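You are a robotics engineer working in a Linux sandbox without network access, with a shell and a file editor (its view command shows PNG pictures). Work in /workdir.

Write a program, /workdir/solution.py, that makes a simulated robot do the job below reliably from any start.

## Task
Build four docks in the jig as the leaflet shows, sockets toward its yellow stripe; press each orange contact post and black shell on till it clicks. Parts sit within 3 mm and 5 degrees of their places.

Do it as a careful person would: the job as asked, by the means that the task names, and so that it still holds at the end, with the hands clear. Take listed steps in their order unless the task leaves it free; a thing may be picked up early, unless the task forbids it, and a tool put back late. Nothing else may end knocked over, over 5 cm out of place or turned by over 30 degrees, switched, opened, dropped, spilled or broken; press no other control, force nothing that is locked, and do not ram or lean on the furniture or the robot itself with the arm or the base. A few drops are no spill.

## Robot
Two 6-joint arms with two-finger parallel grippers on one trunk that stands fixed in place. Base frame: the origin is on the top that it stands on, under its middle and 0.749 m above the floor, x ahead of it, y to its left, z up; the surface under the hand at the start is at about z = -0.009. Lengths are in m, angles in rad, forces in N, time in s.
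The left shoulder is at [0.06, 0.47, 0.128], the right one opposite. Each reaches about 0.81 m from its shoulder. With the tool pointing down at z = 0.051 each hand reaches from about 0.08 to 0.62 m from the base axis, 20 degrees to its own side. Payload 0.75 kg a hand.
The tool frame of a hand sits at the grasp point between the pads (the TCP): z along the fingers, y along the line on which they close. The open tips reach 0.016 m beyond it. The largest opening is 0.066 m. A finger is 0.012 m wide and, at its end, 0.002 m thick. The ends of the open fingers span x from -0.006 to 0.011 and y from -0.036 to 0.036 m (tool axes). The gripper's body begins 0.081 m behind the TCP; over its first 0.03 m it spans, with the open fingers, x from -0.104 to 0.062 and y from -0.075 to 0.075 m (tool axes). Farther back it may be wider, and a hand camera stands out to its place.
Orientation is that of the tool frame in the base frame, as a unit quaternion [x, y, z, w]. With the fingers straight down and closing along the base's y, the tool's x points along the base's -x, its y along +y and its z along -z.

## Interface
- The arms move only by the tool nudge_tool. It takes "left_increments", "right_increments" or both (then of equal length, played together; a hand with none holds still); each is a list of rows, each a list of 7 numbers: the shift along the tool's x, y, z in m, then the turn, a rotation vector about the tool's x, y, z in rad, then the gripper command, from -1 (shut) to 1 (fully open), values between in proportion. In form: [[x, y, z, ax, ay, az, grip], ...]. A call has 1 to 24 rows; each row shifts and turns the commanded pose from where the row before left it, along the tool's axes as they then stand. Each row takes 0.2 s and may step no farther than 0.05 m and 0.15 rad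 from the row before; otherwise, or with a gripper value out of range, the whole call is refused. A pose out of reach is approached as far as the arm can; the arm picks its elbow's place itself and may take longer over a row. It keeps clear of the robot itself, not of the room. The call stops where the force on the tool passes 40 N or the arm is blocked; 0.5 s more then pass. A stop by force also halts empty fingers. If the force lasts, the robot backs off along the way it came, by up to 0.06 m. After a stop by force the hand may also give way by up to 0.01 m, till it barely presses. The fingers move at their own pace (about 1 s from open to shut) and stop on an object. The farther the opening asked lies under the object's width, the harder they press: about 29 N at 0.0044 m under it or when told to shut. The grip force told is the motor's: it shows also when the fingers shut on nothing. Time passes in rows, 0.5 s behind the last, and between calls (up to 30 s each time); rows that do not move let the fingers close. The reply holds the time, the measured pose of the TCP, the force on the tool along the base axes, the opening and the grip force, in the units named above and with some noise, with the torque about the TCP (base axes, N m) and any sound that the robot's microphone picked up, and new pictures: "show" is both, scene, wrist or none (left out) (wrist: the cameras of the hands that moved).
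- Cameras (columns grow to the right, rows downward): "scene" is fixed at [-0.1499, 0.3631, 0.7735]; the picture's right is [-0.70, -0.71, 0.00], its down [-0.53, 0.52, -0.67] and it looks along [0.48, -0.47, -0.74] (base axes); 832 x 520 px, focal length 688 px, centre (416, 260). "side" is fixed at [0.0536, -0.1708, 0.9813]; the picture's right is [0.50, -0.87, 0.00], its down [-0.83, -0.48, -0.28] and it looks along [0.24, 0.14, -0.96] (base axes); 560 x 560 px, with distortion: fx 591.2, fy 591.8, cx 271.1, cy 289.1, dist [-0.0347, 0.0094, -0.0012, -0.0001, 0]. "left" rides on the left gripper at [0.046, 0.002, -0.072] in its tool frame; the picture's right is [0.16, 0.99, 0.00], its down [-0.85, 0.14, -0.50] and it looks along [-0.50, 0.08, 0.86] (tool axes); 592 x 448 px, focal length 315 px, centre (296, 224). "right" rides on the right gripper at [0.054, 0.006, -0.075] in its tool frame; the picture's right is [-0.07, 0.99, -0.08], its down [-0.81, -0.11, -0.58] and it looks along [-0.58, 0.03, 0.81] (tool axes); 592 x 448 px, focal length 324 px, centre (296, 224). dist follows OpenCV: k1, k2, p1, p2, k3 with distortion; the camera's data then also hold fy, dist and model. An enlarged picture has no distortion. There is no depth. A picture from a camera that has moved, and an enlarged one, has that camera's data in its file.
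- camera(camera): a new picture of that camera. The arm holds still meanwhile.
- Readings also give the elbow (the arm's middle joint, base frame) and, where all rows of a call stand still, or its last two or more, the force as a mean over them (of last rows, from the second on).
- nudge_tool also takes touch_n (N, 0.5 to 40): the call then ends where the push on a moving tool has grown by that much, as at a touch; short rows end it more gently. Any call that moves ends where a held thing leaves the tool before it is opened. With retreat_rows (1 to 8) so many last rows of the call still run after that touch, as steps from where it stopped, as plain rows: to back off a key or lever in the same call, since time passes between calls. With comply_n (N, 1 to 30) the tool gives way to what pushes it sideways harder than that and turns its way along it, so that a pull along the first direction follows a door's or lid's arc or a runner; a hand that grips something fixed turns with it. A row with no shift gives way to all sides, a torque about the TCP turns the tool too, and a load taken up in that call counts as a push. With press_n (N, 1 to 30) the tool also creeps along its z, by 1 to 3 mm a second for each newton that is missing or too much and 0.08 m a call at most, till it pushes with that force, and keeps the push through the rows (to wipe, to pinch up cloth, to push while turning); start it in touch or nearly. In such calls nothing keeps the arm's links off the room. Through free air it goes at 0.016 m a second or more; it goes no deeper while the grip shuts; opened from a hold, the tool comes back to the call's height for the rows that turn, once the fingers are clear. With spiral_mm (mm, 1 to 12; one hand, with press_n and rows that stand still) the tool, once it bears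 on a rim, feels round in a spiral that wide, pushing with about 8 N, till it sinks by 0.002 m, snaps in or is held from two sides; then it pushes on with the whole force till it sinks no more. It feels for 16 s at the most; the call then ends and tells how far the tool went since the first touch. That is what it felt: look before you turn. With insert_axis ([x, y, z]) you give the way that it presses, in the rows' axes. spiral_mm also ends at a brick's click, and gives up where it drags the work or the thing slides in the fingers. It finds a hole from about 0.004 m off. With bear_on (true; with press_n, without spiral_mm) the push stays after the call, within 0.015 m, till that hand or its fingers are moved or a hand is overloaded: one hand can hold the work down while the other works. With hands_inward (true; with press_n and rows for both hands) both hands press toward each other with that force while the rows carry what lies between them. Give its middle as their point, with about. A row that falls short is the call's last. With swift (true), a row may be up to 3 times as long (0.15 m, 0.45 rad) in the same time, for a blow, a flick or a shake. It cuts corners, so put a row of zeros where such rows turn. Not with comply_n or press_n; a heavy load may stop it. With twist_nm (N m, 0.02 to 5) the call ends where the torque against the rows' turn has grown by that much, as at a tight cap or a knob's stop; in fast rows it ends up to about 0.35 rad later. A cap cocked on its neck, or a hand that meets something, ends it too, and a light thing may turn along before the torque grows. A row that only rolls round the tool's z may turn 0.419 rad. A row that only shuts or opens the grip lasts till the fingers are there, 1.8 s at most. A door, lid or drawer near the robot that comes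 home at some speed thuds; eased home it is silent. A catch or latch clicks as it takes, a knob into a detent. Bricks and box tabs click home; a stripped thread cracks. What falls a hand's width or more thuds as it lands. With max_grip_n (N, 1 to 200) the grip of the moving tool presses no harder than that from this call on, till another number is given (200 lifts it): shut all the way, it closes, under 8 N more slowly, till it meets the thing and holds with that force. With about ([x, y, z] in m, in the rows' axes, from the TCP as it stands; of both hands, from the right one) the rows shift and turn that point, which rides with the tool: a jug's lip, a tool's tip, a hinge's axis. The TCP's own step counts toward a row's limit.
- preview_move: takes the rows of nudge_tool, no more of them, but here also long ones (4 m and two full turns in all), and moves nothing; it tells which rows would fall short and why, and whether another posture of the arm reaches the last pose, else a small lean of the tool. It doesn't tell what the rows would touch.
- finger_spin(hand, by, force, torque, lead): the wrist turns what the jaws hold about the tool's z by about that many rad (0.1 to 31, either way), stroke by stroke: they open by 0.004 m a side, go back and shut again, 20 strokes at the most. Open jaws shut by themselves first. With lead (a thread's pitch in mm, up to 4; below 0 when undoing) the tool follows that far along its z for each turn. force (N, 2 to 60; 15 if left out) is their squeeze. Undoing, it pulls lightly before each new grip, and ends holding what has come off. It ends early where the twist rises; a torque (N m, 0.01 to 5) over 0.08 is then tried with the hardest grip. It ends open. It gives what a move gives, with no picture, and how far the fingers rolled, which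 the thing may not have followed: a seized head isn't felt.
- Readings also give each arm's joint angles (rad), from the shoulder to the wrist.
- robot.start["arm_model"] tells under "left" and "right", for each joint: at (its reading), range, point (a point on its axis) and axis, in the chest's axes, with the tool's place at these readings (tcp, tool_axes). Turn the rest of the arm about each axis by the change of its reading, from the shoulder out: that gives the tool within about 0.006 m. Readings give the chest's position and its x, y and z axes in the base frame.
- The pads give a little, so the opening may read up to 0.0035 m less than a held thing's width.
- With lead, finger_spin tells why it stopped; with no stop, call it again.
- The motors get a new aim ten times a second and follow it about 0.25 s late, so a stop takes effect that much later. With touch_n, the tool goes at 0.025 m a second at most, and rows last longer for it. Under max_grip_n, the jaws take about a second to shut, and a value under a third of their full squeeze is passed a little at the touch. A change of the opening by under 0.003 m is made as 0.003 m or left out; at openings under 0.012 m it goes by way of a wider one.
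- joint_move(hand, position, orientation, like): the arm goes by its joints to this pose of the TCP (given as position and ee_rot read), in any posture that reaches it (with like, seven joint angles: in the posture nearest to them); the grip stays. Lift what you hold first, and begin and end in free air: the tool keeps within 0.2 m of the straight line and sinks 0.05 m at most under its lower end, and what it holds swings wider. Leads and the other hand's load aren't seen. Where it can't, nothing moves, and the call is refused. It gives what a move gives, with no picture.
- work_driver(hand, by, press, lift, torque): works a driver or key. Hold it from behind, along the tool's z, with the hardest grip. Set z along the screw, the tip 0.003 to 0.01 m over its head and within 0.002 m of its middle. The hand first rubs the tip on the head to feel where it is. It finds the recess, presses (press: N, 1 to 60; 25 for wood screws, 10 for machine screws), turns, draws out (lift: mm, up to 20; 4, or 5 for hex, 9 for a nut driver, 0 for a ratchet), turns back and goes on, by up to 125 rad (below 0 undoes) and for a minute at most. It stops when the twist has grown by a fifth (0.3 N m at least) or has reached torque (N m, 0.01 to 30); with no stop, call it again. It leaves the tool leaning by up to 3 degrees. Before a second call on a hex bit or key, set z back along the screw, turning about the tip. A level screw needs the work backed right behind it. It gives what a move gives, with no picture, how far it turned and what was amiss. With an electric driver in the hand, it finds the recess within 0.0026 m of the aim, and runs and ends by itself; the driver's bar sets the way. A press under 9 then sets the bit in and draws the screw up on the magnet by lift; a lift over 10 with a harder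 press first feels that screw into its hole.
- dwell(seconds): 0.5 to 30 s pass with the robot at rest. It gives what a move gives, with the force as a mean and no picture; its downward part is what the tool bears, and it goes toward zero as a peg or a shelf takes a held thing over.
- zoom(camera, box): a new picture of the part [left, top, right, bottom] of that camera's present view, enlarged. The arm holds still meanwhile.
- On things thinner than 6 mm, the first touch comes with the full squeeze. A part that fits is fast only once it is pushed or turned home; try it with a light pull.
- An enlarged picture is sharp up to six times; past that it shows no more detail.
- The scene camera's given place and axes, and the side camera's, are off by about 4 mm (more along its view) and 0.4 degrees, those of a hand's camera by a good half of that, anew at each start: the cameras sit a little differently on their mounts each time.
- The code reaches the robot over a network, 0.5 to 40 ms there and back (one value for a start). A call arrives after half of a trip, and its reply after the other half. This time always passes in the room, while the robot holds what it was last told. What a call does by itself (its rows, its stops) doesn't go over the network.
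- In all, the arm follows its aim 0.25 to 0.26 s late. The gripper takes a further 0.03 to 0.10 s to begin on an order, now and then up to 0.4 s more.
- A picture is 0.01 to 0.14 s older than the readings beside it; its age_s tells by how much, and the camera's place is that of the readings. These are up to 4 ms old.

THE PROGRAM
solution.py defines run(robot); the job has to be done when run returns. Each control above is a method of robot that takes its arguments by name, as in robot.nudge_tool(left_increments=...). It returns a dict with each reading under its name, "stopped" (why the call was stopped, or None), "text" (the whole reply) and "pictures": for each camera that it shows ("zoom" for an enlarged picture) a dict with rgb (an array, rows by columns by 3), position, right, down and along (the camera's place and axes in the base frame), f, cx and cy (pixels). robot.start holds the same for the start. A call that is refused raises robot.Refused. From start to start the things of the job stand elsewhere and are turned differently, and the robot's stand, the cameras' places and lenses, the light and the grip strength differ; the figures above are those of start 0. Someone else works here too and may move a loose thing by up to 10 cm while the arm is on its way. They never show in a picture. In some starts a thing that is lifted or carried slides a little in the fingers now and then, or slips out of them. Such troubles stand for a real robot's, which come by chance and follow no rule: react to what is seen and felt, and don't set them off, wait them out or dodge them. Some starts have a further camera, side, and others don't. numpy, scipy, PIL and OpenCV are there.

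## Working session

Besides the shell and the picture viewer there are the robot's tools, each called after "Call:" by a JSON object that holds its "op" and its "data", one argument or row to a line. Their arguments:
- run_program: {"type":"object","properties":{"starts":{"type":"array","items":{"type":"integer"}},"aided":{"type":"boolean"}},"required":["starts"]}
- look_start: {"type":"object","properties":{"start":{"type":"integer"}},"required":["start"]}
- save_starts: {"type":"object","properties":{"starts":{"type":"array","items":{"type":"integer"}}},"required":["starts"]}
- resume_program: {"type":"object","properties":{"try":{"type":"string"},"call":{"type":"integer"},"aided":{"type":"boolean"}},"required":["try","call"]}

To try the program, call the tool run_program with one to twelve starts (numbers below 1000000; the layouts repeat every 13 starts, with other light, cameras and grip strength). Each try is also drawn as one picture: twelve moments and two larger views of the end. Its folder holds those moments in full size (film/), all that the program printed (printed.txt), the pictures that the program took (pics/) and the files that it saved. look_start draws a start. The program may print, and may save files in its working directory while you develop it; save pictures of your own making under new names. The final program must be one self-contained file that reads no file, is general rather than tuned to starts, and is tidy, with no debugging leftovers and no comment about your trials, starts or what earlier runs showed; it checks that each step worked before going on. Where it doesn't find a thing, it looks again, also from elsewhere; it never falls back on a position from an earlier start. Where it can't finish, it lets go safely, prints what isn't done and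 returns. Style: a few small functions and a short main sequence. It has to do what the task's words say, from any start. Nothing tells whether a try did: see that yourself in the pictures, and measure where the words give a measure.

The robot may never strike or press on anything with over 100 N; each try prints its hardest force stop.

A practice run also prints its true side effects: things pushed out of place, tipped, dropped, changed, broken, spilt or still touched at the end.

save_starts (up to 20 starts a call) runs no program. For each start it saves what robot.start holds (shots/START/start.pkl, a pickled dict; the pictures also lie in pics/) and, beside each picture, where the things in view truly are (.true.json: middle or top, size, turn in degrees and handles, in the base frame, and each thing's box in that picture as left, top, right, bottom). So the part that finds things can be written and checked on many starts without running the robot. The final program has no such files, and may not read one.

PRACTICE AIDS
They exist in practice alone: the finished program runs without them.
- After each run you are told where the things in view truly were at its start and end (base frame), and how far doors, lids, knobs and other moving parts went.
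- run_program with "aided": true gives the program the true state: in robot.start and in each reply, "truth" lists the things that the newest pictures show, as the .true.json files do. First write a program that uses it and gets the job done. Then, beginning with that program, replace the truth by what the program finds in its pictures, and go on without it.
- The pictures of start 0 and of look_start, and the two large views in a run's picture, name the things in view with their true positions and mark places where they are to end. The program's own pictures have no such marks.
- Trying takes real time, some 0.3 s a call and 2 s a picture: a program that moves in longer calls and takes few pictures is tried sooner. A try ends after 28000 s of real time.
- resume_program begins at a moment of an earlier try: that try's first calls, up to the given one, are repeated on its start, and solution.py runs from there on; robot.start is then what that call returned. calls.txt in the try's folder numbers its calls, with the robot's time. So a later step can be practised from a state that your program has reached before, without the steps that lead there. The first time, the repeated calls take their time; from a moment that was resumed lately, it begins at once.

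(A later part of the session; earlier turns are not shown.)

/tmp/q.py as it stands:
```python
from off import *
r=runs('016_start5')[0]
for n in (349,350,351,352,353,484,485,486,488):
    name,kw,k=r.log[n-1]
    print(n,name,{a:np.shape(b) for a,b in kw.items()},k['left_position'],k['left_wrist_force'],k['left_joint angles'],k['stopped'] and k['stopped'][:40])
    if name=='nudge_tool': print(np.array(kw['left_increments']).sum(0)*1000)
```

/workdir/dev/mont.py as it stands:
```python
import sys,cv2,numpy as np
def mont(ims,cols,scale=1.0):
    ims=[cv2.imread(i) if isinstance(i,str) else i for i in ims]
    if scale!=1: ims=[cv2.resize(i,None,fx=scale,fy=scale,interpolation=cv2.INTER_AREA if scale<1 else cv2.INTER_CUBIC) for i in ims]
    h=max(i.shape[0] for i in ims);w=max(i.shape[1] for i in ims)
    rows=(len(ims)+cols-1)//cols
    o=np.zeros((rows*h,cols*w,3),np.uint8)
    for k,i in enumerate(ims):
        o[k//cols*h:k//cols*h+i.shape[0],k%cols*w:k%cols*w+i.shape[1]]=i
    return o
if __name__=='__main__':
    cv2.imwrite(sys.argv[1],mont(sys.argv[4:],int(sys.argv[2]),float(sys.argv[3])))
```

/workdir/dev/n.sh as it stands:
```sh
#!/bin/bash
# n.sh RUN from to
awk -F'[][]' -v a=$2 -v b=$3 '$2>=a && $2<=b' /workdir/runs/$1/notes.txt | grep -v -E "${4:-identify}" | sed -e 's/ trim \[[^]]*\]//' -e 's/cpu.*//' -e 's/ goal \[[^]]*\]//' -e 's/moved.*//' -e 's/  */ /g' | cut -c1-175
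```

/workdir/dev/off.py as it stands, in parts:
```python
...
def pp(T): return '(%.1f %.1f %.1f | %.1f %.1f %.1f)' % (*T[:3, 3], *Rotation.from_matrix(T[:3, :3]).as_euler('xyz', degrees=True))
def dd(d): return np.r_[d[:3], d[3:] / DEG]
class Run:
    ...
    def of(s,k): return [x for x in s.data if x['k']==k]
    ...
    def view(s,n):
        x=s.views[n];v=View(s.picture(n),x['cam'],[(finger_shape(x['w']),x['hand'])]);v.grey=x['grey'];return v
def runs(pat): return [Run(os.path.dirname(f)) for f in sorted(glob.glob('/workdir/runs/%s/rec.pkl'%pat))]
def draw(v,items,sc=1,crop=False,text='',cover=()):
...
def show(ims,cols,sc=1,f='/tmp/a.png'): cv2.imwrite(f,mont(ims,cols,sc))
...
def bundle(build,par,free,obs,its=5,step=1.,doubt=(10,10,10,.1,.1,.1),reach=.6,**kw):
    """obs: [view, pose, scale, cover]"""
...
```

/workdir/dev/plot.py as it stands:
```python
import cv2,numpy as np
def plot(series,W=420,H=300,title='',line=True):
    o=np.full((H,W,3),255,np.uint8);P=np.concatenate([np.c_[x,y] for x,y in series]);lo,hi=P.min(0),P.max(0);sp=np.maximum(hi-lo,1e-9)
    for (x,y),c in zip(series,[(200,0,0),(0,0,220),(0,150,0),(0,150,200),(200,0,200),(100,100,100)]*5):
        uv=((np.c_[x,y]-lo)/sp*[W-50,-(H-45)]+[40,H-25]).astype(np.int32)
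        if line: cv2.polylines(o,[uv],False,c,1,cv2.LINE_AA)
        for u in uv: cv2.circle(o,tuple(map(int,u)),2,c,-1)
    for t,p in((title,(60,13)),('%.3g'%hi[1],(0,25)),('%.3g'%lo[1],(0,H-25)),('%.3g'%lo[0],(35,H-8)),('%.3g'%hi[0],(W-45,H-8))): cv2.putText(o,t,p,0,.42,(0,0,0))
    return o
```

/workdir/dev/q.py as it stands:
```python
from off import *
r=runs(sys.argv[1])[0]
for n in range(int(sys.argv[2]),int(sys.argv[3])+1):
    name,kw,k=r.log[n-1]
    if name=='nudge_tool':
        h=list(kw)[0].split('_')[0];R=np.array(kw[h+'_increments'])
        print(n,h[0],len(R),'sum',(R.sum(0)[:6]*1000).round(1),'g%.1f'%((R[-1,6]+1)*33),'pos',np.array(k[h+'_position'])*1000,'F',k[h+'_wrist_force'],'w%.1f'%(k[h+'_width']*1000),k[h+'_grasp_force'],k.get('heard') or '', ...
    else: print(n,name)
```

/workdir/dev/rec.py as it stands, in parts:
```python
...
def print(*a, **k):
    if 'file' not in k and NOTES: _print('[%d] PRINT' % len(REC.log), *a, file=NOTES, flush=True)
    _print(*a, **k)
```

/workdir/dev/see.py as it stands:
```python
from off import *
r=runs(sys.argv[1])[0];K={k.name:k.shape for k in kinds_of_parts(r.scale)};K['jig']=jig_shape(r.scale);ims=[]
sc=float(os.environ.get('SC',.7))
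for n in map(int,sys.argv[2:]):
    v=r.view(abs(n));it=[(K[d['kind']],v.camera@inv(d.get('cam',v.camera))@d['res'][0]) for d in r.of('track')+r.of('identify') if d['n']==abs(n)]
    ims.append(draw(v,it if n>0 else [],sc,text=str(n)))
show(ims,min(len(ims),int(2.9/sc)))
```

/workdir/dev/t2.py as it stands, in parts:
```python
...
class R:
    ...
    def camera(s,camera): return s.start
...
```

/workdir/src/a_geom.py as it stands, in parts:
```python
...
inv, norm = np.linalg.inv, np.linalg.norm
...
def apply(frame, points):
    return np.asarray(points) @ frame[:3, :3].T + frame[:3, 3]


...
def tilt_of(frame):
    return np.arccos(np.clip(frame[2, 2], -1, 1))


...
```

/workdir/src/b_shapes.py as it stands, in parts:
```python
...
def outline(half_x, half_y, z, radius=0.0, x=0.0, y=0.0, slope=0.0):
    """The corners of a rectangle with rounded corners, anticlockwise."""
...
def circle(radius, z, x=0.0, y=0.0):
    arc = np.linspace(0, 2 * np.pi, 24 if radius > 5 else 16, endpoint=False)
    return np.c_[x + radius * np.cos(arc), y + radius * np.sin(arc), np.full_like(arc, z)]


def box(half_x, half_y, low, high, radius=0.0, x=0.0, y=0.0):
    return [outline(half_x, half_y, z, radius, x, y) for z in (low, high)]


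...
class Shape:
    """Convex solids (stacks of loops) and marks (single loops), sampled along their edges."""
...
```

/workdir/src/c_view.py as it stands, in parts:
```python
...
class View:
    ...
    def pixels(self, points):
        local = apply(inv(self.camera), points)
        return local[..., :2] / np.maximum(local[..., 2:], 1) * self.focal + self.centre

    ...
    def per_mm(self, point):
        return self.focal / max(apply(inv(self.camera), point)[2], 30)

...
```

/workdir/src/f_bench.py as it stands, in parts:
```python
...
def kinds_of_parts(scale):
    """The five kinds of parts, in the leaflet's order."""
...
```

```bash
cd /workdir/dev; ./n.sh 021_start2 605 670; python q.py 021_start2 622 633; python - <<'EOF'
from off import *
r=runs('021_start2')[0]
print(r.log[629][2]['text'][:900]); print(np.array(r.log[629][1]['right_increments'])*1000)
EOF
```

```text
[605] grip 24.0 got 23.7 (33.7 11.7 9.9 | 0.0 -0.7 91.5)
[607] jig (-0.1 0.1 0.1 | 0.1 -0.1 -0.0) 0.96
[607] track ring (34.3 11.4 6.8 | 0.1 -0.2 28.7) 0.98 
[607] inspect [-0.58 0.90 0.16|0.2 -0.1 -1.3]
[607] CHECKPOINT post nest 2 [4, 4, 4, 4, 3]
[607] PLAN post 2 11.86 right (154.4 70.6 -10.8 | 91.0 -0.4 74.7) grip (0.0 0.0 16.9 | 0.0 48.0 90.0) to (-34.9 0.0 0.0 | 0.0 0.0 180.0) spare 14 
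[613] PLAN post 2 11.41 right (155.0 69.6 -11.1 | 87.3 0.9 74.0) grip (0.0 0.0 16.9 | 0.0 48.0 90.0) to (-34.9 0.0 0.0 | 0.0 0.0 180.0) spare 14 
[618] grip 27.1 got 26.9 (190.0 57.0 11.2 | 2.0 -38.7 162.7)
[619] track post (148.3 82.0 -3.9 | 86.5 -9.8 72.6) 0.63 
[626] track post (159.5 86.5 -5.3 | 86.8 -10.6 70.9) 0.64 
[630] PRINT Nest 3: the right arm stopped: stopped in row 1 (right hand): the force on the tool passed its limit at 162 N (the readings are from after the stop); the commanded
[631] grip 0.0 got 0.0 (175.8 80.1 -1.4 | -12.9 -38.4 169.3)
[647] CHECKPOINT post nest 2 [4, 4, 4, 4, 4]
[647] PLAN post 2 26.70 right (151.8 69.7 -9.9 | 94.5 0.2 125.0) grip (0.0 -1.0 14.9 | -90.0 0.0 0.0) to (51.7 103.5 -9.5 | 90.0 0.0 125.0) spare 14 
[650] PLAN post 2 26.70 right (152.0 69.4 -9.4 | 94.9 0.8 125.0) grip (0.0 -1.0 14.9 | -90.0 0.0 0.0) to (51.7 103.5 -9.5 | 90.0 0.0 124.9) spare 14 
[652] grip 43.9 got 44.2 (163.7 77.0 12.3 | 5.6 0.8 125.0)
[653] track post (152.4 69.7 -9.8 | 88.5 -2.6 124.2) 0.95 
[655] track post (152.0 70.0 -10.4 | 87.8 -3.5 123.6) 0.95 
[660] grip 0.0 got 30.7 (161.0 76.6 -11.5 | -1.7 -3.6 123.1)
[662] track post (147.6 66.4 -0.4 | 89.1 -2.7 122.6) 0.95 
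[665] track post (52.0 103.3 0.0 | 89.4 0.5 124.3) 0.95 
[668] push 0 F(-0 1 3) [-0.21 0.38 0.03|0.1 0.0 0.1] 
[669] grip 35.9 got 35.5 (63.4 112.1 -11.0 | -0.3 -0.9 126.2)
[670] CHECKPOINT post nest 2 [4, 4, 4, 4, 4]
[670] PLAN post 2 12.34 right (50.6 103.4 -10.7 | 89.8 -0.1 125.2) grip (0.0 0.0 16.9 | 0.0 48.0 90.0) to (-34.9 0.0 0.0 | 0.0 0.0 180.0) spare 14 
622 r 2 sum [ -5.1  -2.3  -4.5  15.  -15.3   9.3] g27.1 pos [ 366.5 -246.9   35.6] F [0.8, 0.4, -0.6] w26.9 0.1  
623 r 2 sum [ -0.2  -0.8  -0.1   2.2  -2.3 -25.1] g27.1 pos [ 366.7 -246.7   35.8] F [-0.2, -1.0, -0.4] w26.9 0.0  
624 r 2 sum [ 0.1  1.8  0.  -8.8  0.7  0.6] g27.1 pos [ 366.2 -246.8   35.5] F [1.3, -0.1, -1.0] w26.9 0.1  
625 r 2 sum [-0.6 -1.2  0.1  6.8 -1.8 17.2] g27.1 pos [ 365.7 -246.4   35.6] F [0.5, 0.3, -1.0] w26.9 0.2  
626 zoom
627 r 9 sum [11.6 -7.  13.9 22.5 14.2  4. ] g27.1 pos [ 374.4 -247.7   26.2] F [-5.8, -0.9, 6.1] w27.2 1.1  
628 r 2 sum [  2.9   3.    0.7 -10.5   9.5  27. ] g27.1 pos [ 374.3 -248.1   26.1] F [-2.8, -0.3, 6.6] w26.9 0.5  
629 r 2 sum [  0.1   1.2   0.4  -6.1  -0.8 -32.2] g27.1 pos [ 374.  -247.5   25.3] F [-4.3, -0.6, 10.0] w26.9 0.0  
630 r 4 sum [ 0.  0. -0.  0.  0. -0.] g0.0 pos [ 374.  -248.4   27.5] F [-0.7, 0.0, 1.4] w0.0 25.9  stopped in row 1 (right hand): the force on the tool passed its limit 
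631 r 4 sum [ 0.  0. -0. -0. -0.  0.] g0.0 pos [ 374.1 -248.4   27.5] F [0.8, 0.4, 0.5] w0.0 25.3  
632 r 22 sum [-48.8 -15.1 -51.1  32.  -34.4 -13.4] g0.0 pos [ 374.6 -247.6   88.7] F [0.3, 1.2, -4.5] w0.0 26.1  
633 joint_move
time: 1247.6
left_position: [0.2647, 0.4299, 0.2053]
left_ee_rot: [0.0, 1.0, -0.002, 0.003]
left_wrist_force: [-0.4, 0.0, -0.4]
left_mean force: [0.4, 0.11, 1.77]
left_moment: [0.03, 0.05, -0.02]
left_width: 0.0413
left_grasp_force: 0.0
left_joint angles: [0.192, -0.503, 0.0, 2.122, 0.002, 1.517, 0.19]
left_elbow: [-0.0308, 0.488, 0.4199]
right_position: [0.374, -0.2484, 0.0275]
right_ee_rot: [-0.589, 0.733, 0.141, 0.308]
right_wrist_force: [-0.7, 0.0, 1.4]
right_mean force: [-14.35, -8.94, 22.62]
right_moment: [0.01, 0.11, 0.08]
right_width: 0.0
right_grasp_force: 25.9
right_joint angles: [0.398, 0.12, 0.0, 2.365, 1.363, 0.436, -2.175]
right_elbow: [0.1482, -0.4329, 0.419]
right joints allow a turn about the tool's z of: [5.236, -0.873]
chest position: [0.0, -0.0, 0.1279]
chest axes: [[1.0, 0.0, 0.0], [0.0, 1.0, 0.0], [0.0, 0.0, 1.0]]
stops so far: 1, the hardest at 162 N
stopped in row
[[    0.     0.    -0.     0.     0.    -0. -1000.]
 [    0.     0.    -0.     0.     0.    -0. -1000.]
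 [    0.     0.    -0.     0.     0.    -0. -1000.]
 [    0.     0.    -0.     0.     0.    -0. -1000.]]
```

```bash
cd /workdir/dev; ./n.sh 021_start2 607 613 xx; SC=0.7 python see.py 021_start2 609 610 619 626 && echo ok
```

```text
[607] jig (-0.1 0.1 0.1 | 0.1 -0.1 -0.0) 0.96
[607] track ring (34.3 11.4 6.8 | 0.1 -0.2 28.7) 0.98 
[607] inspect [-0.58 0.90 0.16|0.2 -0.1 -1.3]
[607] CHECKPOINT post nest 2 [4, 4, 4, 4, 3]
[607] PLAN post 2 11.86 right (154.4 70.6 -10.8 | 91.0 -0.4 74.7) grip (0.0 0.0 16.9 | 0.0 48.0 90.0) to (-34.9 0.0 0.0 | 0.0 0.0 180.0) spare 14 
[611] identify shell (215.4 29.3 -13.9 | 1.0 -0.3 -17.2) 0.95 ok
[612] identify post (155.0 69.6 -11.1 | 87.3 0.9 74.0) 0.93 ok
[613] identify plate (217.2 45.0 -16.0 | 3.9 -4.2 71.7) 0.51 NO
[613] PLAN post 2 11.41 right (155.0 69.6 -11.1 | 87.3 0.9 74.0) grip (0.0 0.0 16.9 | 0.0 48.0 90.0) to (-34.9 0.0 0.0 | 0.0 0.0 180.0) spare 14 Traceback (most recent call last):
  File "/workdir/dev/see.py", line 5, in <module>
    v=r.view(abs(n));it=[(K[d['kind']],v.camera@inv(d.get('cam',v.camera))@d['res'][0]) for d in r.of('track')+r.of('identify') if d['n']==abs(n)]
  File "/workdir/dev/off.py", line 20, in view
    x=s.views[n];v=View(s.picture(n),x['cam'],[(finger_shape(x['w']),x['hand'])]);v.grey=x['grey'];return v
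      ~~~~~~~^^^
KeyError: 609
```

```bash
cd /workdir/dev; SC=0.7 python see.py 021_start2 610 612 619 626 && echo ok
```

```text
ok
```

View /tmp/a.png

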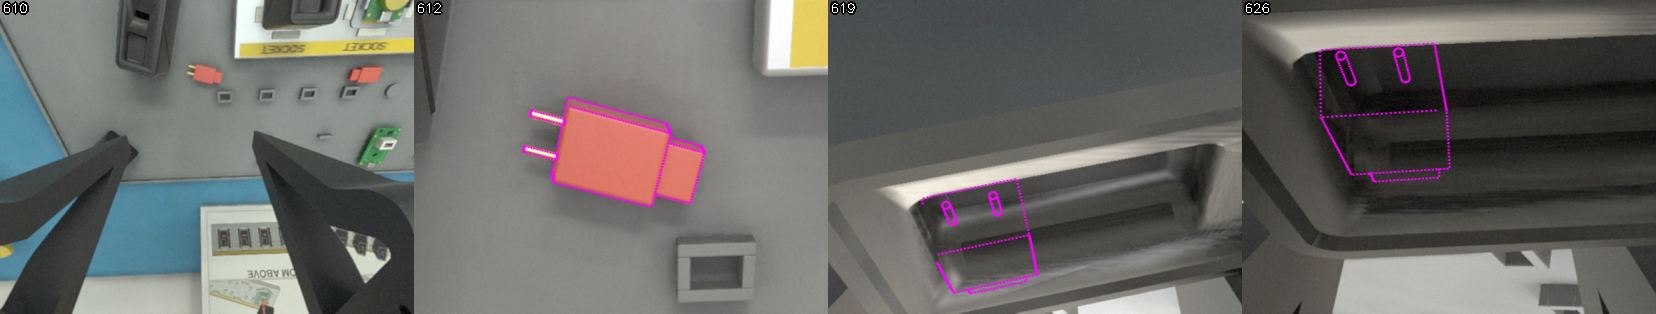

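```bash
cd /workdir/dev; ./n.sh 021_start0 955 1000; python q.py 021_start0 976 981; echo; ./n.sh 021_start1 680 731;  python q.py 021_start1 702 709
```

```text
[960] push 0 F(-0 -1 5) [-0.19 -0.04 -0.17|0.1 -0.1 0.1] 
[961] grip 36.1 got 36.0 (60.3 -100.4 -18.0 | -3.2 -1.2 167.5)
[962] CHECKPOINT post nest 1 [4, 4, 4, 4, 4]
[962] PLAN post 1 11.62 right (62.8 -84.5 -19.1 | 90.1 0.1 -10.8) grip (0.0 0.0 17.0 | 0.0 -48.0 -90.0) to (60.2 -100.3 -19.8 | 0.0 0.0 180.0) spare 14 
[966] PLAN post 1 11.08 right (63.0 -85.9 -18.1 | 89.3 -1.1 -12.1) grip (0.0 0.0 17.0 | 0.0 -48.0 -90.0) to (60.2 -100.3 -19.8 | 0.0 0.0 180.0) spare 14 
[970] grip 27.1 got 26.9 (55.4 -122.9 2.8 | 1.8 41.3 -101.0)
[971] track post (64.8 -84.0 -17.5 | 90.1 -2.6 -12.5) 0.96 
[979] track post (65.1 -82.8 -19.9 | 102.1 -9.8 -15.1) 0.95 
[980] PRINT Nest 2: the right arm stopped: stopped in row 14 (right hand): the force on the tool passed its limit at 40 N (the readings are from after the stop); the commanded
[981] grip 27.1 got 26.9 (52.2 -103.6 -2.7 | 16.2 51.7 -89.5)
[988] CHECKPOINT post nest 1 [4, 4, 4, 4, 4]
[988] PLAN post 1 11.20 right (62.8 -85.9 -18.0 | 89.5 -1.0 -12.0) grip (0.0 0.0 17.0 | 0.0 -48.0 -90.0) to (60.2 -100.3 -19.8 | 0.0 0.0 180.0) spare 14 
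[991] PLAN post 1 11.16 right (63.0 -85.6 -18.1 | 89.4 -1.0 -12.0) grip (0.0 0.0 17.0 | 0.0 -48.0 -90.0) to (60.2 -100.3 -19.8 | 0.0 0.0 180.0) spare 14 
[995] grip 27.1 got 26.9 (55.0 -122.2 5.6 | 1.7 41.3 -101.2)
[996] track post (64.9 -84.2 -16.9 | 90.6 -1.6 -12.5) 0.94 
[999] track post (65.2 -84.0 -17.1 | 91.1 -2.9 -12.5) 0.95 
976 r 2 sum [-1.3 -1.6  0.2  8.  -6.9  0.1] g27.1 pos [ 159.3 -125.8   15.6] F [-0.9, -2.2, 1.5] w26.9 0.0  
977 r 2 sum [-0.5 -0.5  0.   2.4 -2.1  1.7] g27.1 pos [ 158.3 -123.4   14.6] F [-0.5, 2.1, 0.0] w26.9 0.0  
978 r 2 sum [ 1.7  1.5 -0.2 -7.2  8.4  1.2] g27.1 pos [ 158.5 -123.7   14.8] F [0.0, 1.8, -0.4] w26.9 0.0  
979 zoom
980 r 14 sum [ -11.2   -5.2   20.6 -113.8  208.6  -74. ] g27.1 pos [ 162.5 -116.2   17.5] F [-1.2, 0.7, 6.2] w26.9 0.0  stopped in row 14 (right hand): the force on the tool passed its limit
981 r 4 sum [ 0.  0.  0.  0.  0. -0.] g27.1 pos [ 162.5 -116.2   17.5] F [-0.5, 1.4, 3.4] w26.9 0.0  

[680] miss [0.30 -0.53 13.98|-0.3 -0.2 1.3] sc 0.98 0.95 slid 0.0 F(0 -0 -1)
[682] miss [-0.02 0.26 13.94|-0.1 -0.0 0.7] sc 0.98 0.95 slid 0.0 F(-1 1 -1)
[684] miss [0.31 -0.11 -0.01|-0.9 0.0 0.4] sc 1.00 0.90 slid 0.5 F(1 -2 2)
[685] push 0 F(3 -6 1) [0.07 -0.10 0.00|-0.0 -0.0 -0.1] 
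[686] grip 24.1 got 24.0 (35.5 12.1 9.9 | 0.1 -0.3 86.4)
[688] jig (0.3 -0.1 0.2 | 0.1 -0.1 -0.1) 0.99
[688] track ring (35.2 11.6 6.6 | -0.2 -0.0 0.7) 1.00 
[688] inspect [0.23 1.01 -0.14|-0.2 -0.0 0.7]
[688] CHECKPOINT post nest 2 [4, 4, 4, 4, 3]
[688] PLAN post 2 56.74 right (9.9 87.9 -11.7 | 87.4 1.6 -9.0) grip (-0.0 -1.0 15.0 | 90.0 0.0 180.0) to (152.4 -84.2 -15.5 | 90.0 0.0 -9.0) spare 5 
[698] PLAN post 2 65.10 right (210.0 -89.1 -17.1 | 88.9 -1.4 -159.8) grip (0.0 -1.0 15.0 | -90.0 0.0 0.0) to (144.4 -84.9 -15.5 | 90.0 -0.0 20.2) spare 9 
[703] grip 39.0 got 38.5 (205.6 -75.6 6.6 | -0.4 -1.1 -159.6)
[704] track post (210.4 -87.8 -16.0 | 88.7 -2.0 -160.3) 0.98 
[707] track post (210.5 -87.6 -16.4 | 88.2 -2.4 -160.7) 0.97 
[709] PRINT Nest 3: the right arm stopped: stopped in row 2 (right hand): the force on the tool passed its limit at 42 N (the readings are from after the stop); the commanded 
[710] grip 39.0 got 38.1 (205.5 -74.7 -10.2 | -1.7 -2.5 -161.0)
[716] CHECKPOINT post nest 2 [4, 4, 4, 4, 3]
[716] PLAN post 2 63.31 right (209.3 -87.3 -22.5 | 87.4 -5.8 -159.0) grip (-0.0 -1.0 15.0 | 90.0 0.0 180.0) to (156.5 -85.4 -15.5 | 90.0 -0.0 -24.2) spare 14 
[719] PLAN post 2 61.05 right (209.9 -87.9 -19.8 | 88.7 -4.9 -159.3) grip (-0.0 -1.0 15.0 | 90.0 0.0 180.0) to (156.5 -85.4 -15.5 | 90.0 -0.0 -24.3) spare 14 
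[722] grip 44.0 got 43.6 (207.3 -75.3 3.7 | 0.8 4.8 20.9)
[723] track post (209.4 -88.0 -15.7 | 89.1 1.2 -159.9) 0.94 
[726] track post (209.8 -88.1 -16.1 | 89.8 1.6 -159.6) 0.97 
[731] PRINT Nest 3: the fingers did not get round a post; trying again.
702 r 10 sum [  0.9   3.6  60.1 -32.4  18.9  -5.1] g66.0 pos [ 186.3 -211.4   39.7] F [0.4, 0.6, 1.6] w65.6 0.0  
703 r 4 sum [-0. -0.  0. -0. -0. -0.] g39.0 pos [ 186.2 -211.4   39.4] F [-0.4, -0.5, 1.4] w38.5 0.1  
704 zoom
705 r 9 sum [  1.4  -1.   15.8   4.6 -13.1  19.7] g39.0 pos [ 188.2 -212.5   24. ] F [-1.0, 1.7, 2.1] w38.5 0.1  
706 r 2 sum [ -2.6  -1.7  -4.9   8.4 -12.7   0.7] g39.0 pos [ 187.7 -212.3   24. ] F [-0.9, -1.0, 0.3] w38.5 0.0  
707 zoom
708 r 7 sum [ 1.1  2.9 13.6  4.   6.1 -6.1] g39.0 pos [ 187.5 -211.2   22.5] F [-5.7, -12.1, 38.3] w36.3 0.1  
709 r 2 sum [-0.7 -1.7  0.9 -3.7  2.9  2.5] g39.0 pos [ 186.5 -211.4   22.5] F [-1.4, -2.0, 8.2] w37.8 0.0  stopped in row 2 (right hand): the force on the tool passed its limit 
```

```bash
cd /workdir/dev; ./n.sh 021_start5 505 640 'identify|CHECK|push 0' | awk '/PLAN/{c++; if(c%2==1) next} 1'; python q.py 021_start5 548 552; for s in 0 1 2; do echo; ./n.sh 021_start$s 0 2000 | grep 'PLAN post' | awk 'NR%2==0' | cut -d' ' -f1,4-; done
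```

```text
[510] grip 27.8 got 27.4 (132.7 87.5 39.4 | -1.0 -0.7 90.8)
[511] track post (132.7 88.3 -16.2 | -0.2 1.1 1.7) 0.86 
[513] track post (132.9 87.6 -13.9 | 1.2 0.1 1.0) 0.90 
[516] grip 0.0 got 12.7 (133.0 86.8 -0.1 | -0.2 -0.8 91.2)
[518] track post (133.4 88.9 -6.7 | -0.6 -0.1 1.2) 0.93 
[521] miss [-0.46 0.34 21.22|-0.2 -0.2 -0.4] sc 0.91 0.88 slid 0.3 F(0 0 2)
[523] miss [0.42 0.04 8.66|-0.3 -0.0 0.1] sc 0.87 0.85 slid 0.1 F(1 -0 2)
[525] miss [0.37 0.36 8.44|-0.4 -0.2 -0.2] sc 0.89 0.88 slid 0.3 F(-2 -3 -2)
[527] miss [-0.36 -1.44 11.30|1.7 0.3 -0.3] sc 0.91 0.88 slid 3.1 F(1 1 -3)
[530] miss [0.20 1.03 5.78|-1.6 -1.0 -0.1] sc 0.92 0.85 slid 3.4 F(-0 1 -0)
[539] miss [-0.02 -0.29 9.89|-0.3 0.8 0.6] sc 0.92 0.84 slid 0.5 F(0 -0 -1)
[541] miss [-0.64 -0.54 2.36|-0.0 0.2 0.1] sc 0.94 0.83 slid 0.4 F(-2 -3 13)
[542] push 6 F(1 -1 12) [-0.18 0.02 0.02|0.0 0.0 0.0] 
[543] push 9 F(-0 -0 14) [0.03 0.01 -0.09|0.0 -0.0 0.0] 
[544] push 12 F(1 2 18) [0.21 -0.08 -0.11|-0.0 0.0 -0.0] 
[545] push 15 F(2 3 25) [0.07 -0.20 -0.11|-0.0 -0.0 0.0] 
[546] push 18 F(2 3 27) [0.19 -0.22 -0.12|-0.0 -0.0 0.1] 
[547] push 21 F(3 4 29) [0.61 -0.37 -0.52|-0.1 -0.1 -0.0] 
[548] push 24 F(5 7 29) [0.40 -0.59 -0.54|-0.1 0.0 -0.1] 
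[549] push 27 F(3 6 27) [1.15 -1.52 -2.42|-0.2 0.0 -0.1] 
[550] push 30 F(6 10 30) [0.28 -0.85 -1.28|-0.1 -0.0 0.1] 
[551] push 33 F(0 7 25) [1.35 -10.40 -12.25|-1.6 -0.9 0.5] 
[552] PRINT Nest 4: the right arm stopped: stopped in row 4 (right hand): the force on the tool passed its limit at 49 N (the readings are from after the stop); the commanded 
[555] track post (133.9 89.8 10.9 | 11.6 1.6 4.6) 0.57 
[564] grip 19.8 got 19.7 (130.6 84.6 -2.7 | 0.8 -3.7 90.9)
[566] grip 19.8 got 19.7 (129.8 85.4 34.3 | 1.1 -4.1 91.0)
[574] PLAN post 3 17.57 right (164.0 122.9 -11.0 | 88.9 1.7 -70.4) grip (0.0 0.0 17.7 | 0.0 48.0 90.0) to (36.8 0.0 0.0 | 0.0 0.0 180.0) spare 5 
[581] grip 18.8 got 18.7 (126.9 108.9 8.3 | 1.1 -43.7 18.0)
[582] track post (165.1 122.7 -11.6 | 89.5 0.7 -70.8) 0.90 
[586] track post (164.4 122.7 -11.5 | 89.5 0.4 -71.2) 0.89 
[593] grip 0.0 got 12.7 (147.0 116.8 -10.9 | 0.3 -41.6 18.7)
[595] track post (164.9 121.3 -2.7 | 82.9 -1.3 -75.1) 0.92 
[601] track post (41.3 9.9 5.9 | -13.1 5.7 179.0) 0.82 
[614] grip 19.8 got 19.7 (38.2 -3.6 17.0 | -0.9 28.2 -90.2)
[615] PLAN post 3 0.81 right (37.8 0.4 -9.0 | -0.1 0.5 -179.8) grip (0.0 0.0 14.7 | 0.0 0.0 -90.0) to (110.4 -8.8 8.3 | 0.0 0.0 180.0) spare 14 
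[624] grip 40.5 got 41.0 (38.2 7.8 25.1 | 1.8 -0.5 0.8)
[625] track post (37.0 -6.7 2.4 | 90.1 2.3 -179.7) 0.99 
[627] track post (36.6 -6.7 2.7 | 90.7 2.1 179.9) 0.95 
[629] grip 0.0 got 32.6 (36.4 9.1 0.6 | -0.6 -2.1 0.2)
[631] track post (37.1 -7.9 12.8 | 91.7 3.4 179.4) 0.96 
[635] track post (175.8 -103.7 -5.8 | 90.4 -0.8 -89.8) 0.94 
[640] grip 37.5 got 37.7 (158.3 -105.1 -20.0 | 1.1 0.5 92.0)
548 r 4 sum [ 1.4 -1.8  3.3  8.7  6.9  0.2] g0.0 pos [ 276.8 -137.8   58.5] F [4.9, 7.4, 29.2] w12.7 32.4  
549 r 4 sum [ 1.6 -1.8  3.3  6.7  6.6  0.7] g0.0 pos [ 275.5 -139.2   56.1] F [3.3, 5.7, 27.0] w12.7 32.6  
550 r 4 sum [ 2.3 -2.6  5.1  7.3  7.9  1.1] g0.0 pos [ 274.7 -139.5   54.8] F [5.8, 9.5, 29.7] w12.7 33.0  
551 r 4 sum [ 1.9 -1.6  4.   7.4  5.8 -1.2] g0.0 pos [ 265.  -142.    42.7] F [0.5, 7.3, 25.3] w13.0 33.0  
552 r 4 sum [  8.5  -1.6  13.6  20.2  19.7 -14.2] g0.0 pos [ 264.8 -141.8   42.8] F [-1.0, -0.8, 6.8] w12.7 32.7  stopped in row 4 (right hand): the force on the tool passed its limit 

[281] 0 2.11 right (41.4 80.6 -16.2 | -0.2 -1.3 -1.6) grip (0.0 0.0 14.0 | 0.0 0.0 90.0) to (-105.4 -8.4 7.9 | 0.0 0.0 0.0) spare 14 
[479] 3 2.36 right (172.4 89.7 -16.6 | -0.2 -1.2 -3.3) grip (0.0 0.0 14.6 | 0.0 -8.0 90.0) to (105.4 -8.4 7.9 | 0.0 0.0 0.0) spare 14 
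[695] 2 25.24 right (100.6 69.1 -11.0 | 87.3 0.6 88.7) grip (0.0 -1.0 15.1 | -90.0 0.0 0.0) to (60.6 -84.3 -15.6 | 90.0 0.0 -1.3) spare 14 
[729] 2 10.73 right (58.8 -84.2 -18.0 | 89.1 -1.5 -1.7) grip (0.0 0.0 17.0 | 0.0 -48.0 -90.0) to (60.2 -100.3 -19.8 | 0.0 0.0 180.0) spare 14 
[761] 2 0.70 right (58.5 -99.7 -23.9 | -0.2 -0.9 0.2) grip (0.0 0.0 14.0 | 0.0 0.0 90.0) to (35.1 -8.4 7.9 | 0.0 0.0 0.0) spare 14 
[937] 1 28.97 right (95.9 99.7 -9.7 | 92.2 -0.6 -101.0) grip (-0.0 -1.0 15.1 | 90.0 0.0 180.0) to (63.3 -84.6 -15.6 | 90.0 -0.0 -11.0) spare 5 
[966] 1 11.08 right (63.0 -85.9 -18.1 | 89.3 -1.1 -12.1) grip (0.0 0.0 17.0 | 0.0 -48.0 -90.0) to (60.2 -100.3 -19.8 | 0.0 0.0 180.0) spare 14 
[991] 1 11.16 right (63.0 -85.6 -18.1 | 89.4 -1.0 -12.0) grip (0.0 0.0 17.0 | 0.0 -48.0 -90.0) to (60.2 -100.3 -19.8 | 0.0 0.0 180.0) spare 14 
[1023] 1 1.03 right (56.4 -98.7 -24.6 | 0.4 1.2 178.0) grip (0.0 0.0 14.0 | 0.0 0.0 -90.0) to (-35.1 -8.4 7.9 | 0.0 0.0 180.0) spare 14 

[260] 0 4.89 left (60.1 99.3 -13.7 | -0.5 -0.0 171.8) grip (0.0 0.0 15.1 | 0.0 16.0 90.0) to (-105.0 -8.4 7.9 | 0.0 0.0 0.0) spare 14 
[492] 3 1.01 right (148.9 103.2 -17.9 | -0.8 -1.2 -15.5) grip (0.0 0.0 14.0 | 0.0 0.0 90.0) to (105.0 -8.4 7.9 | 0.0 0.0 0.0) spare 14 
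[698] 2 65.10 right (210.0 -89.1 -17.1 | 88.9 -1.4 -159.8) grip (0.0 -1.0 15.0 | -90.0 0.0 0.0) to (144.4 -84.9 -15.5 | 90.0 -0.0 20.2) spare 9 
[719] 2 61.05 right (209.9 -87.9 -19.8 | 88.7 -4.9 -159.3) grip (-0.0 -1.0 15.0 | 90.0 0.0 180.0) to (156.5 -85.4 -15.5 | 90.0 -0.0 -24.3) spare 14 
[741] 2 60.74 right (209.7 -87.8 -19.9 | 87.9 -4.4 -159.1) grip (-0.0 -1.0 15.0 | 90.0 0.0 180.0) to (156.5 -85.4 -15.5 | 90.0 -0.0 -24.2) spare 14 
[763] 2 60.91 right (209.8 -87.7 -19.6 | 88.8 -4.9 -159.2) grip (-0.0 -1.0 15.0 | 90.0 0.0 180.0) to (156.5 -85.4 -15.5 | 90.0 -0.0 -24.3) spare 14 
[785] 2 59.25 right (209.5 -87.8 -19.6 | 89.2 -4.9 -159.2) grip (0.0 -1.0 15.0 | -90.0 0.0 0.0) to (144.3 -85.0 -15.5 | 90.0 -0.0 20.8) spare 14 

[244] 0 1.71 right (70.8 74.9 -14.1 | 0.3 0.4 174.4) grip (0.0 0.0 14.0 | 0.0 0.0 -90.0) to (-104.6 -8.4 7.9 | 0.0 0.0 180.0) spare 14 
[416] 3 0.81 right (128.8 91.1 -16.8 | 0.4 0.9 164.0) grip (0.0 0.0 14.0 | 0.0 0.0 -90.0) to (104.6 -8.4 7.9 | 0.0 0.0 180.0) spare 14 
[613] 2 11.41 right (155.0 69.6 -11.1 | 87.3 0.9 74.0) grip (0.0 0.0 16.9 | 0.0 48.0 90.0) to (-34.9 0.0 0.0 | 0.0 0.0 180.0) spare 14 
[650] 2 26.70 right (152.0 69.4 -9.4 | 94.9 0.8 125.0) grip (0.0 -1.0 14.9 | -90.0 0.0 0.0) to (51.7 103.5 -9.5 | 90.0 0.0 124.9) spare 14 
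[673] 2 12.96 right (50.4 103.0 -11.2 | 90.5 -7.8 125.6) grip (0.0 0.0 16.9 | 0.0 48.0 90.0) to (-34.9 0.0 0.0 | 0.0 0.0 180.0) spare 14 
[717] 2 0.81 right (-35.5 -0.4 -2.9 | -0.0 0.3 -0.1) grip (0.0 0.0 14.0 | 0.0 0.0 90.0) to (34.9 -8.4 7.9 | 0.0 0.0 0.0) spare 14 
[947] 1 28.07 right (30.3 71.7 -8.7 | 92.3 -0.3 -90.6) grip (-0.0 -1.0 14.9 | 90.0 0.0 180.0) to (-138.1 -88.5 -15.5 | 90.0 -0.0 -45.6) spare 14 
[981] 1 12.42 left (-143.7 -86.8 -17.4 | 89.4 -1.6 -44.3) grip (0.0 0.0 16.9 | 0.0 -48.0 -90.0) to (-189.4 0.0 -13.7 | 0.0 0.0 180.0) spare 14 
[1010] 1 13.39 left (-143.2 -86.3 -18.3 | 95.6 2.2 -45.4) grip (0.0 0.0 16.9 | 0.0 48.0 90.0) to (-189.4 0.0 -13.7 | 0.0 0.0 135.0) spare 14 
[1047] 1 1.94 left (-183.5 1.0 -17.7 | 0.3 1.1 134.8) grip (0.0 0.0 14.0 | 0.0 0.0 -90.0) to (-34.9 -8.4 7.9 | 0.0 0.0 180.0) spare 14 
```

```bash
cd /workdir/dev; cat > crop.py <<'EOF'
from off import *
# crop.py RUN kind cols n...
r=runs(sys.argv[1])[0];K={k.name:k.shape for k in kinds_of_parts(r.scale)};ims=[];W=int(os.environ.get('W',330))
for n in map(int,sys.argv[4:]):
    v=r.view(n);d=[d for d in r.of('track')+r.of('identify') if d['n']==n and d['kind']==sys.argv[2]][0]
    S=K[d['kind']];T=v.camera@inv(d.get('cam',v.camera))@d['res'][0];c=apply(T,S.middle);R=(S.radius+3)*v.per_mm(c);sc=W/2/R
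    o=draw(v,[(S,T)],sc);o=np.pad(o,((W,W),(W,W),(0,0)));u=(v.pixels(c)*sc).astype(int)+W//2;o=o[u[1]:u[1]+W,u[0]:u[0]+W].copy()
    cv2.putText(o,'%d %.2f'%(n,d['res'][1]),(2,12),0,.42,(255,255,0));ims.append(o);print(n,pp(inv(r.views[n]['hand'])@T),pp(r.views[n]['hand']))
show(ims,int(sys.argv[3]))
EOF
W=400 python crop.py 021_start5 post 4 513 523 527 530 539 541 595 601
```

```text
513 (-0.6 -0.6 -36.5 | 1.3 -1.0 -90.8) (133.0 88.2 22.6 | 1.1 0.0 91.9)
523 (1.9 -0.5 -17.5 | -2.0 -0.3 -89.7) (110.8 -12.1 34.5 | 0.3 -1.7 90.0)
527 (0.9 -0.2 -14.9 | 0.0 -0.2 -90.0) (110.1 -12.4 34.4 | 0.4 -1.6 89.9)
530 (2.2 -0.7 -18.0 | -2.1 -0.7 -90.0) (110.0 -10.9 31.8 | -0.3 -0.5 90.3)
539 (2.0 -0.5 -17.6 | -2.0 -0.4 -89.8) (110.6 -12.5 36.0 | 1.0 -1.6 90.5)
541 (2.1 -0.5 -18.0 | -2.4 -0.4 -90.0) (108.9 -12.0 28.6 | 0.7 -2.5 90.2)
595 (11.7 -2.0 -15.4 | 41.2 -3.7 -92.4) (146.3 117.0 1.0 | -0.2 -41.8 19.2)
601 (8.8 0.2 -24.8 | 28.1 1.2 -89.4) (39.2 0.2 30.3 | 5.9 41.0 -86.8)
```

View /tmp/a.png

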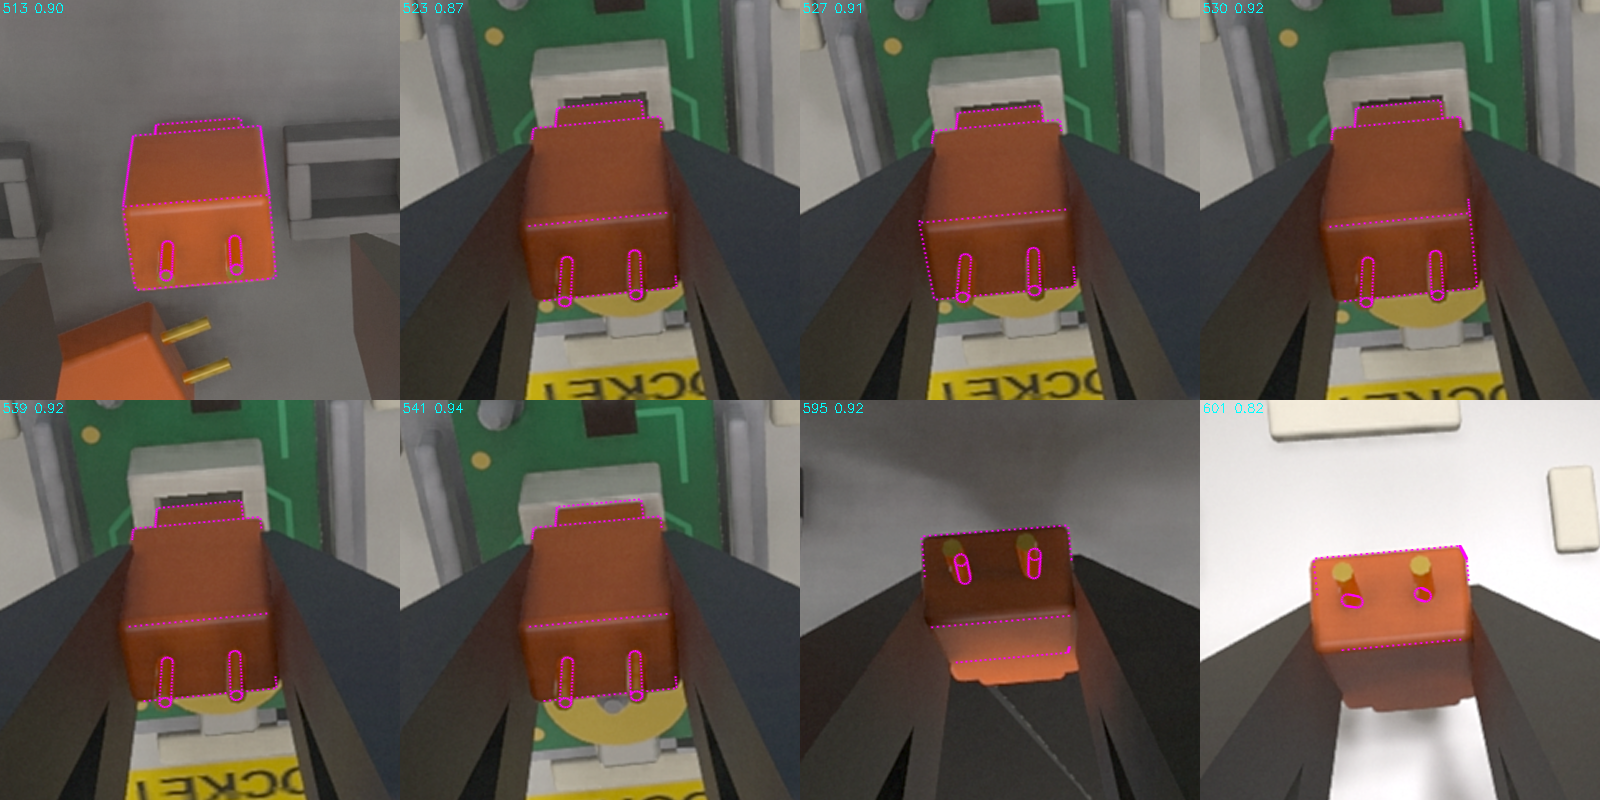

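```bash
cd /workdir/dev; cat > st.py <<'EOF'
from off import *
R=runs(sys.argv[1])
def q(a): a=np.array(a);return np.percentile(a,[0,10,50,90,100],axis=0).T.round(2).tolist() if len(a) else []
for k in ['plate','board','ring','post','shell']:
    fin=[];cnt=[];tries=[];ins=[]
    for r in R:
        M=[d for d in r.data if d['k'] in('miss','identify')];cur=[]
        for d in M+[dict(k='identify')]:
            if d['k']=='miss':
                if d['kind']==k: cur.append(d)
            elif cur: fin.append(dd(cur[-1]['miss']));cnt.append(len(cur));cur=[]
        ins+=[dd(d['off']) for d in r.of('inspect') if d['kind']==k]
    print(k,len(fin),'looks',cnt,'\n  final z',q([f[2] for f in fin]),'y',q([f[1] for f in fin]))
    if ins: print('  inspect z',q([f[2] for f in ins]),'xy',np.abs(ins)[:,:2].max(0),'tilt',np.abs(ins)[:,3:].max(0))
S=[d for r in R for d in r.of('settle')];print('settle steps',np.bincount([d['steps'] for d in S]))
EOF
python st.py '021*'
cat > b5.py <<'EOF'
from off import *
def build(hx,hy,z0,z1,b,sx,sy,px,pr,pz):
    body=[outline(hx-i,hy-i,z,max(b*1.4-i,.1)) for i,z in((b,z0),(0,z0+b),(0,z1-b),(b,z1))]
    return [body,box(sx,sy,0,z0),*[[circle(pr,z,x) for z in(z1,pz)] for x in(-px,px)]]
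par=dict(hx=6.55,hy=4.15,z0=7.2,z1=25.9,b=.4,sx=4.62,sy=2.7,px=3.07,pr=.6,pz=32)
obs=[]
for r in runs('021*'):
    for d in r.of('identify')+r.of('track'):
        if d['kind']=='post' and d['res'][1]>.85 and r.views[d['n']]['w']>17:
            T=d['res'][0];v=r.view(d['n'])
            if r.views[d['n']]['w']<35 and tilt_of(T)>1 and tilt_of(r.views[d['n']]['hand'])<.3: continue
            c=apply(T,(0,0,16));inh=tilt_of(T)<.3 and abs(c[1]/r.scale-87)<4 and min(abs(c[0]/r.scale-24.2-42.6*np.arange(4)))<4
            cov=[(Shape([box(7.5,5.6,0,4.7)],r.scale),T)] if inh else []
            obs.append([v,T,r.scale,cov])
print(len(obs),sum(tilt_of(o[1])>1 for o in obs))
obs=obs[::2] if len(obs)>120 else obs
p=bundle(build,par,list(par),obs,its=7,step=.5,doubt=(10,10,10,.02,.02,.1))
S=Shape(build(**p),1,.5)
idx=np.argsort([-o[0].per_mm(o[1][:3,3]) for o in obs])[:40:5]
show([draw(obs[i][0],[(Shape(build(**p),obs[i][2],.7),obs[i][1])],1.4,crop=True) for i in idx],4)
EOF
python b5.py
```

```text
plate 14 looks [4, 4, 6, 5, 4, 4, 5, 8, 4, 3, 5, 5, 4, 4] 
  final z [-0.93, -0.73, -0.1, 0.2, 0.58] y [-0.47, -0.2, 0.04, 0.6, 0.64]
  inspect z [-1.21, -0.76, -0.55, -0.29, -0.19] xy [0.5 0.5] tilt [1.62 0.51 0.23]
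board 14 looks [6, 3, 3, 3, 4, 4, 7, 4, 5, 3, 3, 4, 3, 4] 
  final z [-4.71, -1.04, -0.89, -0.6, -0.52] y [-0.73, -0.53, 0.08, 0.7, 3.37]
  inspect z [-1.09, -1.03, -0.88, -0.62, -0.44] xy [1.   1.19] tilt [0.24 0.63 0.33]
ring 14 looks [3, 5, 5, 4, 6, 4, 5, 5, 4, 4, 6, 3, 3, 8] 
  final z [-0.48, -0.42, -0.21, 0.17, 0.22] y [-0.97, -0.8, -0.2, 0.31, 0.46]
  inspect z [-0.8, -0.72, -0.13, 0.25, 0.51] xy [1.18 1.19] tilt [0.85 0.62 1.99]
post 13 looks [3, 5, 3, 5, 4, 4, 4, 3, 5, 7, 7, 7, 7] 
  final z [-2.51, -1.8, -0.16, 1.09, 2.36] y [-0.54, 0.12, 0.77, 2.05, 2.52]
shell 12 looks [6, 7, 6, 9, 8, 7, 7, 7, 8, 5, 17, 7] 
  final z [0.69, 0.72, 1.03, 1.35, 2.9] y [-1.01, -0.55, 0.04, 0.53, 0.9]
settle steps [ 68 103  56  29  29  14   7   4   8   3   0   1   0   1   2]
149 97
hx=6.67(0.02), hy=4.27(0.01), z0=7.09(0.02), z1=26.07(0.07), b=0.51(0.01), sx=4.65(0.01), sy=2.69(0.01), px=3.05(0.01), pr=0.72(0.00), pz=32.06(0.09) score 0.969 rms 0.471
```

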